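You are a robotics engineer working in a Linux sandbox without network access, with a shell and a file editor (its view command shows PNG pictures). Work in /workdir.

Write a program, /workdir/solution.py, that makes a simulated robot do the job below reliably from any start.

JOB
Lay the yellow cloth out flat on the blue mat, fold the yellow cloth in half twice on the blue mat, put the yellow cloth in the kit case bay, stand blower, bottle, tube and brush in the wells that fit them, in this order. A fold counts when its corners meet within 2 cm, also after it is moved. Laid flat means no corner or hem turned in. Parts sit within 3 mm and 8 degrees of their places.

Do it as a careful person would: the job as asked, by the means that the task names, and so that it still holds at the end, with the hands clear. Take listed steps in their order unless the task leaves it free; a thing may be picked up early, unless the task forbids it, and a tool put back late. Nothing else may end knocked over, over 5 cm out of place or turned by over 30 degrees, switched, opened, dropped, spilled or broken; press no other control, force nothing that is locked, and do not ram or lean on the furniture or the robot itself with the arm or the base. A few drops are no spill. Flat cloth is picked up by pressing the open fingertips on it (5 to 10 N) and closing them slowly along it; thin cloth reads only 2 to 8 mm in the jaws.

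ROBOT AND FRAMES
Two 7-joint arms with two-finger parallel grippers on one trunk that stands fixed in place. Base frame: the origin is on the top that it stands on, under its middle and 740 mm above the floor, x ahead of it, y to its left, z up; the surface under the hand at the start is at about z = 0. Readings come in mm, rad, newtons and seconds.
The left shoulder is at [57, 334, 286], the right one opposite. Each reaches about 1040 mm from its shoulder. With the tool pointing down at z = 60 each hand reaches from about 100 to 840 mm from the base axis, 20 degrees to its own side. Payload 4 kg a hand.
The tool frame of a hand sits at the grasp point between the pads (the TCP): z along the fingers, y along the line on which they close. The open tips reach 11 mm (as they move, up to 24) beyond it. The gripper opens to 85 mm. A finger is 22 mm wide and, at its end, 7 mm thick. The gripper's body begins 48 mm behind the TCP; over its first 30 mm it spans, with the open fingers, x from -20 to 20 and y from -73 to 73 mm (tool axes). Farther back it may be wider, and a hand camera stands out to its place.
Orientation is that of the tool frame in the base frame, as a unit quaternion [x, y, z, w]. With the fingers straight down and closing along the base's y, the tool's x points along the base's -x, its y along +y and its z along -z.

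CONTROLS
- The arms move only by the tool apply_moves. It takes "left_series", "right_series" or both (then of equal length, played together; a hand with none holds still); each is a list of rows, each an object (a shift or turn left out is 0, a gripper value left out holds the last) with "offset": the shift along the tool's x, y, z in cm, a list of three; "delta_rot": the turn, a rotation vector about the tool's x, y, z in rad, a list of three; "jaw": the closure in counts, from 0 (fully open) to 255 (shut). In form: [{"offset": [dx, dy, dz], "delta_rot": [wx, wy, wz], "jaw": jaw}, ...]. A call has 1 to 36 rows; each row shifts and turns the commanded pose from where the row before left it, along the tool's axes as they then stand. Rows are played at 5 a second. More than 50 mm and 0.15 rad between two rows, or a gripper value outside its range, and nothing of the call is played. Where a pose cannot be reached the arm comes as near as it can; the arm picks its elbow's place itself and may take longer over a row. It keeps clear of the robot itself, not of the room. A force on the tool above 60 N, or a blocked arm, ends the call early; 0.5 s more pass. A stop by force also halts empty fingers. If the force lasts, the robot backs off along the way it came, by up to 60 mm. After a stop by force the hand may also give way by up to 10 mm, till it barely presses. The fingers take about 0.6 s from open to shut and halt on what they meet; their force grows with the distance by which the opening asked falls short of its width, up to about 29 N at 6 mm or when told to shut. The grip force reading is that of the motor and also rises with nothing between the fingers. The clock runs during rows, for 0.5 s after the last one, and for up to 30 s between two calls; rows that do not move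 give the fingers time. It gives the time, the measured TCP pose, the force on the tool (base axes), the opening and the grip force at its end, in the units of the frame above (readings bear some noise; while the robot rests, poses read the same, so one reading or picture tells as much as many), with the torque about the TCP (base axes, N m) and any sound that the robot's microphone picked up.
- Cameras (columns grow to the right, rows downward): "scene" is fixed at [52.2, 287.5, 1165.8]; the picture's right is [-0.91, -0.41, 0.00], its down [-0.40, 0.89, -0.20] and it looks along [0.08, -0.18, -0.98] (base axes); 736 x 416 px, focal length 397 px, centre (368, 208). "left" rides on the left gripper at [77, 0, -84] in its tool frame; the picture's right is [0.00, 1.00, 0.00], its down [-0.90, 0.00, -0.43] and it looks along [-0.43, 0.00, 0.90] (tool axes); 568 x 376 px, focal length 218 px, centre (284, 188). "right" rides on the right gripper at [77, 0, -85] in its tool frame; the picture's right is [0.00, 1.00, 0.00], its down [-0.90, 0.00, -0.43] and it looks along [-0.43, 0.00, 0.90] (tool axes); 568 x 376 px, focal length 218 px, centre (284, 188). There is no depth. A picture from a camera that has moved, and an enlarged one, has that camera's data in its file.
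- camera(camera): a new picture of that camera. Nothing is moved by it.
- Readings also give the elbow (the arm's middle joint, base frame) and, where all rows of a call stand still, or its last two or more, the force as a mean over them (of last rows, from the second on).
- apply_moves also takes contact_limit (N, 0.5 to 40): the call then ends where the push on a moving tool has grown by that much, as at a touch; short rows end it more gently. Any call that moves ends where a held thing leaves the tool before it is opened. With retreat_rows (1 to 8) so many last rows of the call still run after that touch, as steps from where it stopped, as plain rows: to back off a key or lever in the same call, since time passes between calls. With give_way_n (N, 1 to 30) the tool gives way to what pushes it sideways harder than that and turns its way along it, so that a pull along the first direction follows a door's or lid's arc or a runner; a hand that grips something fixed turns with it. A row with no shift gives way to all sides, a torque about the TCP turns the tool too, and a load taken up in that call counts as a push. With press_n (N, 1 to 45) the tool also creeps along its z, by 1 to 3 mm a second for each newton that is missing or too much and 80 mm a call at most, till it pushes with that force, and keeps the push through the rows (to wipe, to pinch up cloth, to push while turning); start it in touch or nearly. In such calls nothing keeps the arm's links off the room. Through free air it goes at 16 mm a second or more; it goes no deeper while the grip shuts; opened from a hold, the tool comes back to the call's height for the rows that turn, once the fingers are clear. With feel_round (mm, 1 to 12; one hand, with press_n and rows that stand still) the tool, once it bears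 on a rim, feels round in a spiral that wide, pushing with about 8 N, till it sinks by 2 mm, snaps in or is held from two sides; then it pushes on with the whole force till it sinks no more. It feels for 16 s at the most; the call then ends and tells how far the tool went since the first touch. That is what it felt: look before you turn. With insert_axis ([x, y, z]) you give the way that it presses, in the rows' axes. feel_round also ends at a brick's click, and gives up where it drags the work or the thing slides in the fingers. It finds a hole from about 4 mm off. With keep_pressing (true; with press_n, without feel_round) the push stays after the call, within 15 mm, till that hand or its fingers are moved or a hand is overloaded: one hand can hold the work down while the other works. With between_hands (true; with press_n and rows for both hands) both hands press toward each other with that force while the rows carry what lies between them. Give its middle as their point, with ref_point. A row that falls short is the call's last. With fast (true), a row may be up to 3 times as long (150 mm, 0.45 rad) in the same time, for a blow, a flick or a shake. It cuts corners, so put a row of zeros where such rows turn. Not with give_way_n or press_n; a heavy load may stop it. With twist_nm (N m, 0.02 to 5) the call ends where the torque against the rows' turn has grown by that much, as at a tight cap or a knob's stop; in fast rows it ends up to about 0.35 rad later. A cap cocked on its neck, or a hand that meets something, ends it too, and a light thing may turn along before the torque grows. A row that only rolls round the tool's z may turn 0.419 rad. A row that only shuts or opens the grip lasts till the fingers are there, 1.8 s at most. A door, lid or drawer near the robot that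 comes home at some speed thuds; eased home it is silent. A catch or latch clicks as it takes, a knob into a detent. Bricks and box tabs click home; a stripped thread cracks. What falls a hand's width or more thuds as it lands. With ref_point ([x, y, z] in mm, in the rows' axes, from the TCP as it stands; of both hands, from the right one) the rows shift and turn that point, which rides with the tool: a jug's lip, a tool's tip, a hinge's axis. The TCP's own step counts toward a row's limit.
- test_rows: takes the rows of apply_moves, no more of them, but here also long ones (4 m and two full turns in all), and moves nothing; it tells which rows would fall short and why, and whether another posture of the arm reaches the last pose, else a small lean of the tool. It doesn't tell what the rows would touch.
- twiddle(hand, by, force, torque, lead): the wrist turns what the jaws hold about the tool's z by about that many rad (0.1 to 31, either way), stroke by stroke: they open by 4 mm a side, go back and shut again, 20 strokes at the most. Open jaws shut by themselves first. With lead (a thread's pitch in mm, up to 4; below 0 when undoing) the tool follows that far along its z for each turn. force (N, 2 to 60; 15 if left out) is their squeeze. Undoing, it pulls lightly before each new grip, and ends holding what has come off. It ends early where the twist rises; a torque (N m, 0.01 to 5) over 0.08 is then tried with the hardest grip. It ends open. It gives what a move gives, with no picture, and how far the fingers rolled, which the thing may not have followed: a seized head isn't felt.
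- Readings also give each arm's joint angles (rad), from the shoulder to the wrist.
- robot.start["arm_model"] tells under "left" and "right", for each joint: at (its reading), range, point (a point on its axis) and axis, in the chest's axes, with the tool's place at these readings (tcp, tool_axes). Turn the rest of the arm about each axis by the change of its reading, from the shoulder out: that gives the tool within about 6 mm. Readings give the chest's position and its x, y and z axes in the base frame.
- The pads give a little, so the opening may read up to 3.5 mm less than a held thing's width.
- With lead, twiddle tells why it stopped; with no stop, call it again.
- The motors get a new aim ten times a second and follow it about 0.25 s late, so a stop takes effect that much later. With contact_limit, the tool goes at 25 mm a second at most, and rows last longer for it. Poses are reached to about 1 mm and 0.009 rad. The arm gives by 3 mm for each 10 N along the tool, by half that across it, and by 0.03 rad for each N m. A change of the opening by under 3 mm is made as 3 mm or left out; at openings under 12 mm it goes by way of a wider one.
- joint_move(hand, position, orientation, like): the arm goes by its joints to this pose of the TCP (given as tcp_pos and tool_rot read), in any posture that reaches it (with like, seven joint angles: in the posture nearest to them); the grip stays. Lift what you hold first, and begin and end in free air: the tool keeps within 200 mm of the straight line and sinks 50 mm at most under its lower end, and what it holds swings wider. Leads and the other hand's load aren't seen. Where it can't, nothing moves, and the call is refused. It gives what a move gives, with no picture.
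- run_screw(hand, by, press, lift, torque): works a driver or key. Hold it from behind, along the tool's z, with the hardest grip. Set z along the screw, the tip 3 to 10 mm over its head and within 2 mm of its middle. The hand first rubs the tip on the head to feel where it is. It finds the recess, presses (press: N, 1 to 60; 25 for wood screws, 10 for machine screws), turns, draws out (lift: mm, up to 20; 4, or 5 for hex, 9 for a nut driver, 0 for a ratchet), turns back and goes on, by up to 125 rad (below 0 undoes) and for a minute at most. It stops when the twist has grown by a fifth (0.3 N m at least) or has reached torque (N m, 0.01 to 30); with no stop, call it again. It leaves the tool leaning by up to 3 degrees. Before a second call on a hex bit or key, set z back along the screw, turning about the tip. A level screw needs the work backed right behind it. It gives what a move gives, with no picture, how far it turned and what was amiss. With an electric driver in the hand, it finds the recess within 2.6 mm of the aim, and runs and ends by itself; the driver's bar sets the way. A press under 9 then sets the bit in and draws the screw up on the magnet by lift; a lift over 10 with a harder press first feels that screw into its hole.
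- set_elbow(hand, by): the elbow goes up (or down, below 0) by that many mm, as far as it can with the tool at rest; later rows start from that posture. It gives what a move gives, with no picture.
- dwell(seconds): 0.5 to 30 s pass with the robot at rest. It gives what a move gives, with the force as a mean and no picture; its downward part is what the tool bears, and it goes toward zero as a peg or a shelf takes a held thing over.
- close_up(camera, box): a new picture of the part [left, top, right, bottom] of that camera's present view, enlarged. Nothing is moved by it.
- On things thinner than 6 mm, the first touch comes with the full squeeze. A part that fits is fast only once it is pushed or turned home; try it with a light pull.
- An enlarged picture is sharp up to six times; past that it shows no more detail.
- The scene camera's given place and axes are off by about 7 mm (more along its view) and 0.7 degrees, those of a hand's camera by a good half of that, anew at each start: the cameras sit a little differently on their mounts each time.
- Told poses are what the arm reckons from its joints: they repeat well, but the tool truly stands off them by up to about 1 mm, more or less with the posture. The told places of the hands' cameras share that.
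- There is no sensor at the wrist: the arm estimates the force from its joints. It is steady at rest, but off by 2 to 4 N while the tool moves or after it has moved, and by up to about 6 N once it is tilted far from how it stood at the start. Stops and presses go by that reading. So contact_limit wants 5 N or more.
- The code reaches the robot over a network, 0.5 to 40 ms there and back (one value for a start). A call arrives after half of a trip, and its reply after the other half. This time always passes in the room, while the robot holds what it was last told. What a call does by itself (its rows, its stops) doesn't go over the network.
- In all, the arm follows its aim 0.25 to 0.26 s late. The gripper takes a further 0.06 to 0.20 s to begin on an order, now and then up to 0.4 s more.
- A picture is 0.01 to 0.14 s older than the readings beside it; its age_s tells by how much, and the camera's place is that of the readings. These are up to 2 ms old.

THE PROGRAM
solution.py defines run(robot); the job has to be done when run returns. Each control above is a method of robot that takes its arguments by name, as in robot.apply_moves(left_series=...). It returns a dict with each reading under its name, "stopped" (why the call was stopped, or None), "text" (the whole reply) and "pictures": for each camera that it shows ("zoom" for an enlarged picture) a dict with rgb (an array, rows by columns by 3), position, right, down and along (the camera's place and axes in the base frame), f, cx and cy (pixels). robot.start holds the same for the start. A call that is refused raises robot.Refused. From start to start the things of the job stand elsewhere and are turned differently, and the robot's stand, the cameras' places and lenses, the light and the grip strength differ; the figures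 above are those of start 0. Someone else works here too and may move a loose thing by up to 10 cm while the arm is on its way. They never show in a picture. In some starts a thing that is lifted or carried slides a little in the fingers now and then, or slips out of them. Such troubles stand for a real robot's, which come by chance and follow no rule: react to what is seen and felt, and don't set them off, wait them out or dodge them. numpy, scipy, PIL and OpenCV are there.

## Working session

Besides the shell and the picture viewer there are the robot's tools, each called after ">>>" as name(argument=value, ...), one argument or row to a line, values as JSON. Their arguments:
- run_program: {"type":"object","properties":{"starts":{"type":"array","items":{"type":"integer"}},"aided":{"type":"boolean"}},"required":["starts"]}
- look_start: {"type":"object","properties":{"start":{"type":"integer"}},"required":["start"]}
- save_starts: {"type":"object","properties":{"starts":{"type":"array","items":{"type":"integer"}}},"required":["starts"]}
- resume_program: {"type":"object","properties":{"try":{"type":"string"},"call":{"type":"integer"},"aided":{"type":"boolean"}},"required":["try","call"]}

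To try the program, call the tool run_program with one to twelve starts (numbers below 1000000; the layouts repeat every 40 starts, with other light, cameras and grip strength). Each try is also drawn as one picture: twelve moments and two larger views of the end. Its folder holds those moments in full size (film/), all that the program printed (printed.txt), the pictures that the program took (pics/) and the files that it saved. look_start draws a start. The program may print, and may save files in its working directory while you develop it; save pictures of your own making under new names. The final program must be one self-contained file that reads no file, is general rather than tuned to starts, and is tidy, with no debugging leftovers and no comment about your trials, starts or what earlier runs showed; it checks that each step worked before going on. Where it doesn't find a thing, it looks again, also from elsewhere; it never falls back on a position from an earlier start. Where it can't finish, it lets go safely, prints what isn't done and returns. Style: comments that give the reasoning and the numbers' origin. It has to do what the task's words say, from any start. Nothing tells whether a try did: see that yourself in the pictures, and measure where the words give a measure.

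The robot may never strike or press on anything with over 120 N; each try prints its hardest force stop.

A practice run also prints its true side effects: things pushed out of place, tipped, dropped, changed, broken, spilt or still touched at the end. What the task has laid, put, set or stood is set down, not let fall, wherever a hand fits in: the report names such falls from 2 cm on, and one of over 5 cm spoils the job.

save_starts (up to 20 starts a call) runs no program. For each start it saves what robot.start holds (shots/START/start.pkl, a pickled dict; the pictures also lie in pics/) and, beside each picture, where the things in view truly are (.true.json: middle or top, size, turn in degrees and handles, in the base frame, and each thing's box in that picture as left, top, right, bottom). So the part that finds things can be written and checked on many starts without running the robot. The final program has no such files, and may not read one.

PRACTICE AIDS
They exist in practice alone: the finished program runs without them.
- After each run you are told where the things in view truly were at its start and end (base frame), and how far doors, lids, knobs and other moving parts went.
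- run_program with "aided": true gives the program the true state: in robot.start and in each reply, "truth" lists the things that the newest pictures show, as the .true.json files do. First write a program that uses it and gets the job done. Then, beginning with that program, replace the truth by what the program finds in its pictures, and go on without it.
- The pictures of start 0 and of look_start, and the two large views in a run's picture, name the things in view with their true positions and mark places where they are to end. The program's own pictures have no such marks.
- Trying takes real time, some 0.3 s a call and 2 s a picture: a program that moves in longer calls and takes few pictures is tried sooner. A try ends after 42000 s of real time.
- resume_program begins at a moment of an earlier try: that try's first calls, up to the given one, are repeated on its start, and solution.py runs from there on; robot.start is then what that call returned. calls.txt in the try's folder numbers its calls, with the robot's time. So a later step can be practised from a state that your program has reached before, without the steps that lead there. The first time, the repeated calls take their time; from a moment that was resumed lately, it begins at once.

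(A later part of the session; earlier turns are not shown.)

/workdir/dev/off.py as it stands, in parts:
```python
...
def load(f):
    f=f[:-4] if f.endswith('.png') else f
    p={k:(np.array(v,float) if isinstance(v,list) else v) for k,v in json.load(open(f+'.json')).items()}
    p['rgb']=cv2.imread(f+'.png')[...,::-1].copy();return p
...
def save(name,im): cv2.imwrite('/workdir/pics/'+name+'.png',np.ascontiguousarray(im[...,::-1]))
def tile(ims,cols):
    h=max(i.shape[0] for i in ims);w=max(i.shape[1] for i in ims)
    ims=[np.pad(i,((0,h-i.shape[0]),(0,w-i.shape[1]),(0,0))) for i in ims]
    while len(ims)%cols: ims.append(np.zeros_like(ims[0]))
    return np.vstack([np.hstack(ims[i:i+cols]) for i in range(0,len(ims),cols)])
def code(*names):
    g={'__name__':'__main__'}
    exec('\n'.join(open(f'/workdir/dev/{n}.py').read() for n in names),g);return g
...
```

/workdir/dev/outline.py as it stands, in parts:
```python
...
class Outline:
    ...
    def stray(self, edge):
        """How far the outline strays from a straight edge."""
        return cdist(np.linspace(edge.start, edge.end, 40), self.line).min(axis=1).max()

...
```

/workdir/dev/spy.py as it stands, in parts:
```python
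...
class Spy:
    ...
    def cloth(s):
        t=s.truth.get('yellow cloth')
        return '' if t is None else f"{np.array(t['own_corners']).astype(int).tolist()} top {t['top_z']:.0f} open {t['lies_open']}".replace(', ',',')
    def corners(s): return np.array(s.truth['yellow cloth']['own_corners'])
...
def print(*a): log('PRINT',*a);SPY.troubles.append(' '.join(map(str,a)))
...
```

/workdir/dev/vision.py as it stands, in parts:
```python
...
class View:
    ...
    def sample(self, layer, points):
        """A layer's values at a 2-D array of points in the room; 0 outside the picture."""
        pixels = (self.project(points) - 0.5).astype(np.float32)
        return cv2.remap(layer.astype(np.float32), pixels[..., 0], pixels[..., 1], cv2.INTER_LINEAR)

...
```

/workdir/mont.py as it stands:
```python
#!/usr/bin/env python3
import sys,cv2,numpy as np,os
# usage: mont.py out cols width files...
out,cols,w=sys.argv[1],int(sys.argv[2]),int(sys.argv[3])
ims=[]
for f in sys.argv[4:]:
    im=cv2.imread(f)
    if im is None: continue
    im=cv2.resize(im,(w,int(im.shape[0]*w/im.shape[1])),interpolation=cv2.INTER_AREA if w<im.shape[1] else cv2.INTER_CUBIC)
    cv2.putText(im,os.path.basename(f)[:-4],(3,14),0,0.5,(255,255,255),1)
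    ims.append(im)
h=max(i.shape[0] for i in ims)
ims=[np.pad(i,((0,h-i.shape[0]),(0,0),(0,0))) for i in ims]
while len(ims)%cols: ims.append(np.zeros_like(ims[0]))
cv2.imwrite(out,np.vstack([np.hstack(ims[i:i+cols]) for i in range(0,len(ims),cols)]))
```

```bash
cd /workdir && python3 - <<'E'
import glob,json,os
for f in sorted(glob.glob('/workdir/runs/018_start7/pics/3[0-4]*.json')):
    j=json.load(open(f));print(os.path.basename(f)[:7],[round(v) for v in j['position']],end='; ')
E
python3 mont.py pics/a.png 3 500 runs/018_start7/pics/{307,309,315,317}_zoom.png runs/018_start7/film/09_487s.png runs/018_start7/pics/321_zoom.png
```

```text
302_zoo [351, -282, 311]; 305_zoo [351, -282, 311]; 307_zoo [350, -282, 311]; 309_zoo [350, -282, 311]; 311_zoo [351, -282, 311]; 313_zoo [351, -282, 311]; 315_zoo [351, -282, 311]; 317_zoo [351, -282, 311]; 319_zoo [351, -282, 311]; 321_zoo [350, -282, 311]; 323_zoo [351, -282, 311]; 328_sce [304, -56, 1186]; 332_lef [369, 404, 498]; 333_rig [369, -166, 489]; 339_zoo [368, 179, 489]; 340_zoo [467, -146, 489]; 343_zoo [468, 180, 489]; 344_zoo [369, -147, 489]; 348_zoo [322, 106, 180]; 349_zoo [426, -74, 179]; 
```

View /workdir/pics/a.png

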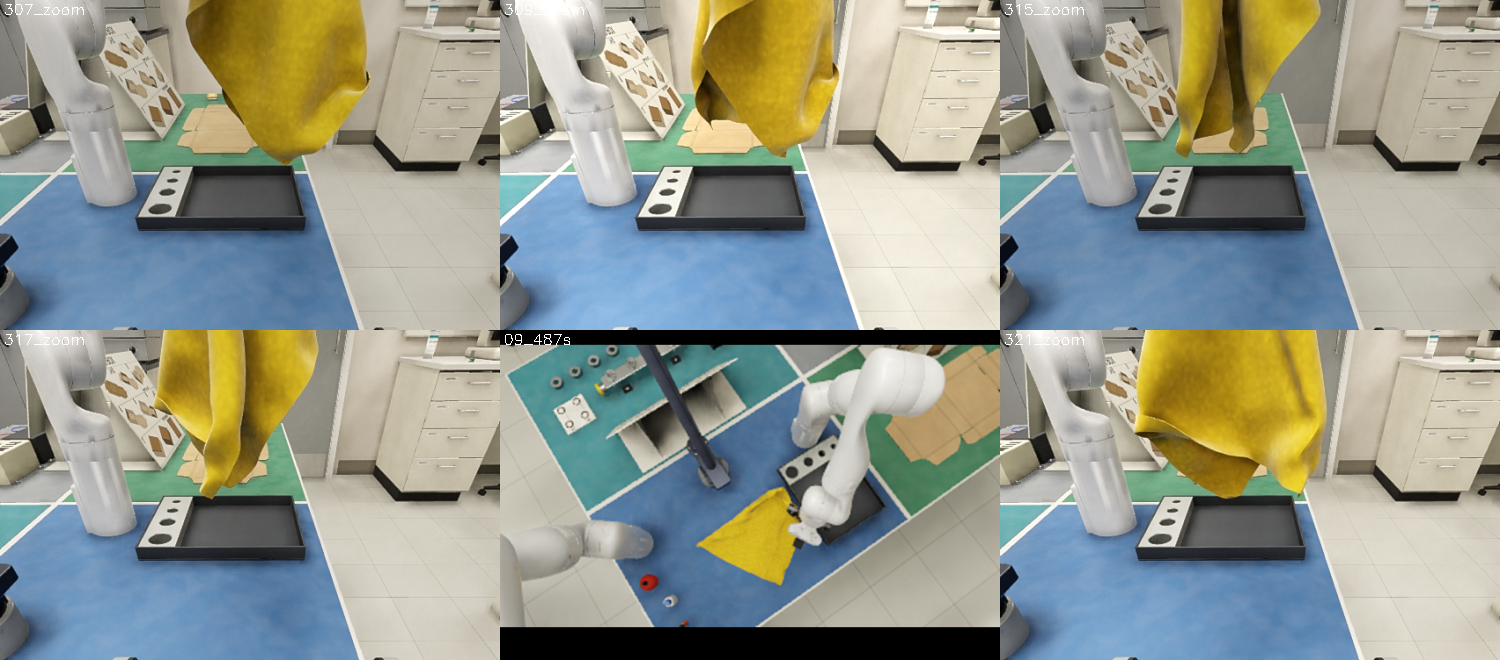

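```bash
cd /workdir && ls runs/018_start7/pics | grep -E "^3[4-6].*png" | tr '\n' ' '; python3 mont.py pics/a.png 4 380 runs/018_start7/pics/{332_left,348_zoom,355_zoom}.png runs/018_start7/o08.png
```

```text
340_zoom.png 343_zoom.png 344_zoom.png 348_zoom.png 349_zoom.png 355_zoom.png 356_zoom.png 366_zoom.png 368_zoom.png 
```

View /workdir/pics/a.png

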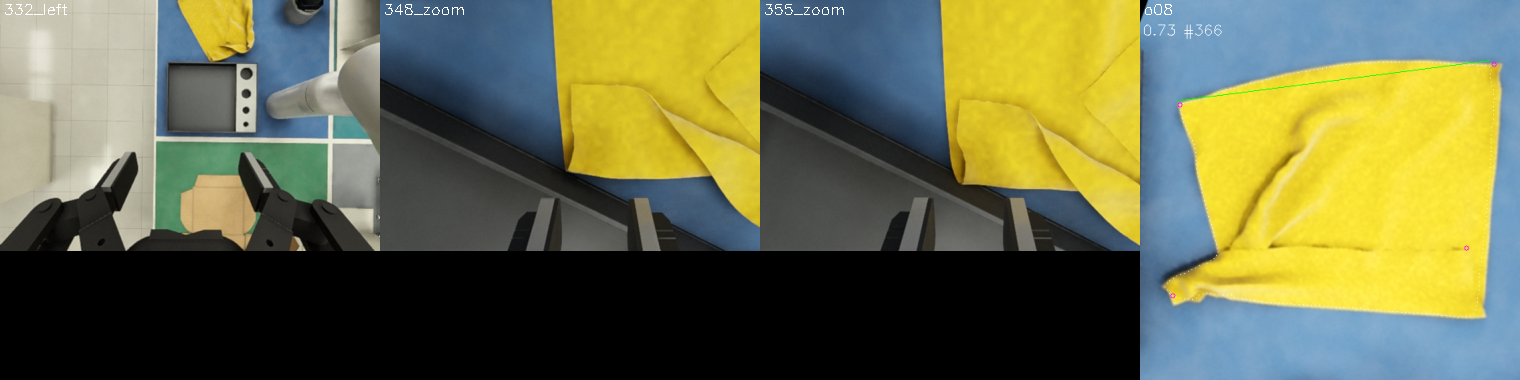

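```bash
cd /workdir/dev && cat off.py | head -40; cat t9.py
```

```text
import json,cv2,numpy as np,glob
def load(f):
    f=f[:-4] if f.endswith('.png') else f
    p={k:(np.array(v,float) if isinstance(v,list) else v) for k,v in json.load(open(f+'.json')).items()}
    p['rgb']=cv2.imread(f+'.png')[...,::-1].copy();return p
def truth(s): return {t['name']:t for t in json.load(open(f'/workdir/shots/{s}/pics/000_scene.true.json'))['things']}
def proj(p,P):
    d=np.asarray(P,float)-p['position'];z=d@p['along']
    return np.stack([p['cx']+p['f']*(d@p['right'])/z,p['cy']+p['f']*(d@p['down'])/z],-1)
def samp(p,P):
    m=proj(p,P).astype(np.float32)-.5
    return cv2.remap(p['rgb'],m[...,0],m[...,1],cv2.INTER_CUBIC)
def save(name,im): cv2.imwrite('/workdir/pics/'+name+'.png',np.ascontiguousarray(im[...,::-1]))
def tile(ims,cols):
    h=max(i.shape[0] for i in ims);w=max(i.shape[1] for i in ims)
    ims=[np.pad(i,((0,h-i.shape[0]),(0,w-i.shape[1]),(0,0))) for i in ims]
    while len(ims)%cols: ims.append(np.zeros_like(ims[0]))
    return np.vstack([np.hstack(ims[i:i+cols]) for i in range(0,len(ims),cols)])
def code(*names):
    g={'__name__':'__main__'}
    exec('\n'.join(open(f'/workdir/dev/{n}.py').read() for n in names),g);return g
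def draw_outline(G,o,half=190,scale=1.5,k=0,centre=None):
    c=o.middle if centre is None else centre
    pts=G['grid'](c-half,c+half,1/scale)[::-1,::-1]
    im=np.ascontiguousarray(samp(dict(position=o.views[k].position,right=o.views[k].axes[:,0],down=o.views[k].axes[:,1],along=o.views[k].axes[:,2],f=o.views[k].f,cx=o.views[k].centre[0],cy=o.views[k].centre[1],rgb=o.views[k].picture['rgb']),G['at_height'](pts,1)))
    px=lambda p:tuple(int(round(v)) for v in((pts[0,0]-p)*scale)[::-1])
    for p in o.line[::2]: cv2.circle(im,px(p),0,(255,255,255),1)
    for q in o.corners:
        good=abs(q.angle-90)<15
        for e in(q.before,q.after): cv2.line(im,px(e.start),px(e.end),(255,0,0) if good else (0,255,0),1)
        cv2.putText(im,f'{q.angle:.0f} {q.before.length:.0f}/{q.after.length:.0f}',px(q.tip),0,.4,(255,255,255),1)
    return im,px
# corner close-ups of looks: t9.py run/oNN ...
from off import *
import pickle,sys
G=code('core','vision')
ims=[]
for f in sys.argv[1:]:
    d=pickle.load(open(f'/workdir/runs/{f}.pkl','rb'));t=d[-1];V=[G['View'](*v) for v in d[:-1]]
    C=np.array(t['own_corners']);C=C[np.argsort([G['bearing'](c[:2]-C[:,:2].mean(0)) for c in C])]
    for c in C:
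        m=c[:2]+25*G['unit'](C[:,:2].mean(0)-c[:2]);pts=G['grid'](m-45,m+45,.5)[::-1,::-1]
        v=min(V,key=lambda v:np.linalg.norm(v.position[:2]-c[:2]))
        im=np.dstack([v.sample(v.picture['rgb'][...,k],G['at_height'](pts,1)) for k in range(3)]);im=np.ascontiguousarray(np.clip((im-60)*1.35,0,255).astype(np.uint8))
        cv2.putText(im,f'{f[4:]} z{c[2]:.0f}',(2,12),0,.4,(255,0,0),1);ims.append(im)
save('b',tile(ims,8))
```

```bash
cd /workdir/dev && cat > t11.py <<'E'
from off import *
import pickle,sys
from multiprocessing import Pool
G=code('core','vision','survey','outline');G['log']=lambda *a:None
def one(f):
    d=pickle.load(open(f,'rb'));t=d[-1]
    if t is None or t['lies_open']<.9: return
    V=[G['View'](*v) for v in d[:-1]];C=np.array(t['own_corners'])
    o=G['Outline'](V,C[:,:2].min(0)-50,C[:,:2].max(0)+50)
    rows=[]
    for e in o.sides:
        c=C[np.argmin(np.linalg.norm(C[:,:2]-e.start,axis=1))]
        rows.append((float(np.linalg.norm(o.line-e.start,axis=1).min()),float(np.linalg.norm(c[:2]-e.start)),c[2],f[14:-4],e.start))
    return rows,o.area/310**2,t['lies_open'],[round(e.length) for e in o.sides]
R=[r for r in Pool(8).map(one,sorted(glob.glob('/workdir/runs/01[68]_*/o*.pkl'))) if r]
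rows=sorted([x for r in R for x in r[0]],key=lambda x:x[0])
for lo,hi in((0,4),(4,6),(6,8),(8,10),(10,13),(13,99)):
    s=[x for x in rows if lo<=x[0]<hi];print(lo,hi,len(s),'off',np.percentile([x[1] for x in s],[0,50,90,100]).round(),'z',np.percentile([x[2] for x in s],[0,50,90,100]).round())
print(sorted((round(r[1],2),r[2]) for r in R))
ims=[]
for gap,off,z,f,p in [x for x in rows if x[0]>=6.5][::2][:24]:
    d=pickle.load(open(f'/workdir/runs/{f}.pkl','rb'));V=[G['View'](*v) for v in d[:-1]];C=np.array(d[-1]['own_corners'])
    m=p+25*G['unit'](C[:,:2].mean(0)-p);pts=G['grid'](m-40,m+40,.5)[::-1,::-1]
    v=min(V,key=lambda v:np.linalg.norm(v.position[:2]-p))
    im=np.dstack([v.sample(v.picture['rgb'][...,k],G['at_height'](pts,1)) for k in range(3)]);im=np.ascontiguousarray(np.clip((im-60)*1.3,0,255).astype(np.uint8))
    cv2.putText(im,f'g{gap:.0f} o{off:.0f} z{z:.0f}',(2,12),0,.45,(255,0,0),1);ims.append(im)
save('b',tile(ims,8))
E
python3 t11.py
```

```text
0 4 38 off [1. 2. 5. 9.] z [ 1.  3.  7. 12.]
4 6 55 off [ 1.  4.  7. 12.] z [ 1.  1.  6. 15.]
6 8 36 off [ 2.  4.  8. 28.] z [ 1.  1.  4. 11.]
8 10 9 off [ 2.  9. 14. 19.] z [ 1.  1. 11. 12.]
10 13 10 off [ 7. 11. 17. 22.] z [ 1.  1.  7. 12.]
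13 99 8 off [10. 25. 47. 58.] z [1. 1. 2. 6.]
[(0.93, 0.9), (0.96, 0.93), (0.96, 0.93), (0.97, 0.94), (0.97, 0.94), (0.97, 0.94), (0.97, 0.95), (0.98, 0.94), (0.98, 0.95), (0.98, 0.95), (0.98, 0.95), (0.98, 0.95), (0.98, 0.95), (0.98, 0.96), (0.98, 0.96), (0.98, 0.96), (0.98, 0.96), (0.98, 0.96), (0.98, 0.96), (0.99, 0.95), (0.99, 0.96), (0.99, 0.96), (0.99, 0.96), (0.99, 0.96), (0.99, 0.97), (0.99, 0.97), (0.99, 0.97), (1.0, 0.96), (1.0, 0.97), (1.0, 0.97), (1.0, 0.97), (1.0, 0.97), (1.0, 0.97), (1.0, 0.98), (1.0, 0.98), (1.01, 0.97), (1.01, 0.98), (1.01, 0.99), (1.01, 0.99)]
```

View /workdir/pics/b.png

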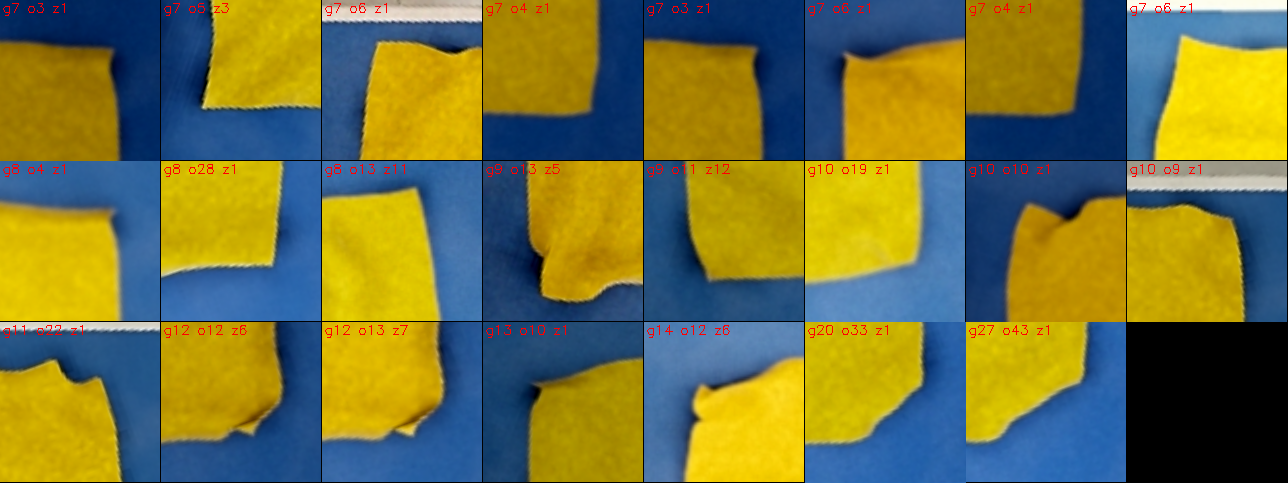

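```bash
cd /workdir/dev && cat > t12.py <<'E'
from off import *
import pickle,sys
from multiprocessing import Pool
G=code('core','vision','survey','outline');G['log']=lambda *a:None
def one(f):
    d=pickle.load(open(f,'rb'));t=d[-1]
    if t is None or t['lies_open']<.9: return
    V=[G['View'](*v) for v in d[:-1]];C=np.array(t['own_corners'])
    o=G['Outline'](V,C[:,:2].min(0)-50,C[:,:2].max(0)+50)
    T=np.array([o.line[np.argmax(o.line@G['unit'](e.start-o.middle))] for e in o.sides])
    c=np.array([C[np.argmin(np.linalg.norm(C[:,:2]-p,axis=1))] for p in T])
    off=np.linalg.norm(c[:,:2]-T,axis=1);k=off.argmax()
    L=np.linalg.norm(T-np.roll(T,1,0),axis=1);D=np.linalg.norm(T[:2]-T[2:],axis=1)
    gap=max(np.linalg.norm(o.line-e.start,axis=1).min() for e in o.sides)
    return round(off.max()),round(c[k,2]),round(L.min()),round(D.mean()),round(gap),round(o.area/310**2*100),round(max(o.stray(e) for e in o.sides))
R=[r for r in Pool(8).map(one,sorted(glob.glob('/workdir/runs/01[68]_*/o*.pkl'))) if r]
print('off z minside diag gap area stray');print(' | '.join(' '.join(map(str,r)) for r in sorted(R)))
E
python3 t12.py
```

```text
off z minside diag gap area stray
3 4 284 421 12 97 12 | 4 1 284 427 9 98 10 | 4 1 286 420 8 96 8 | 4 1 287 423 9 98 9 | 4 1 288 423 10 98 10 | 4 1 294 421 10 98 10 | 4 1 299 427 6 98 6 | 4 1 301 430 6 101 6 | 4 1 302 431 7 101 7 | 4 7 297 424 10 98 10 | 4 7 297 429 6 100 6 | 4 12 292 427 12 100 12 | 5 1 289 422 14 98 14 | 5 1 290 421 14 100 14 | 5 1 295 424 11 98 11 | 5 1 297 426 10 99 10 | 5 1 298 423 6 97 6 | 5 1 298 424 6 98 6 | 5 1 298 428 6 100 6 | 5 1 298 428 8 99 8 | 5 1 298 431 6 100 6 | 5 1 299 427 6 99 6 | 5 1 299 428 7 100 7 | 5 1 299 428 7 100 7 | 5 1 302 431 8 100 8 | 5 1 303 432 6 101 6 | 5 9 299 428 6 99 6 | 6 11 301 432 8 101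 8 | 7 1 296 426 7 99 7 | 7 10 295 426 8 99 8 | 11 1 289 413 13 96 13 | 11 1 292 420 7 93 7 | 11 1 293 426 10 99 10 | 15 7 287 420 15 99 15 | 19 1 284 422 20 98 20 | 20 1 270 417 12 97 12 | 20 1 279 420 22 98 22 | 25 1 266 416 27 97 27 | 37 1 269 417 30 98 30
```

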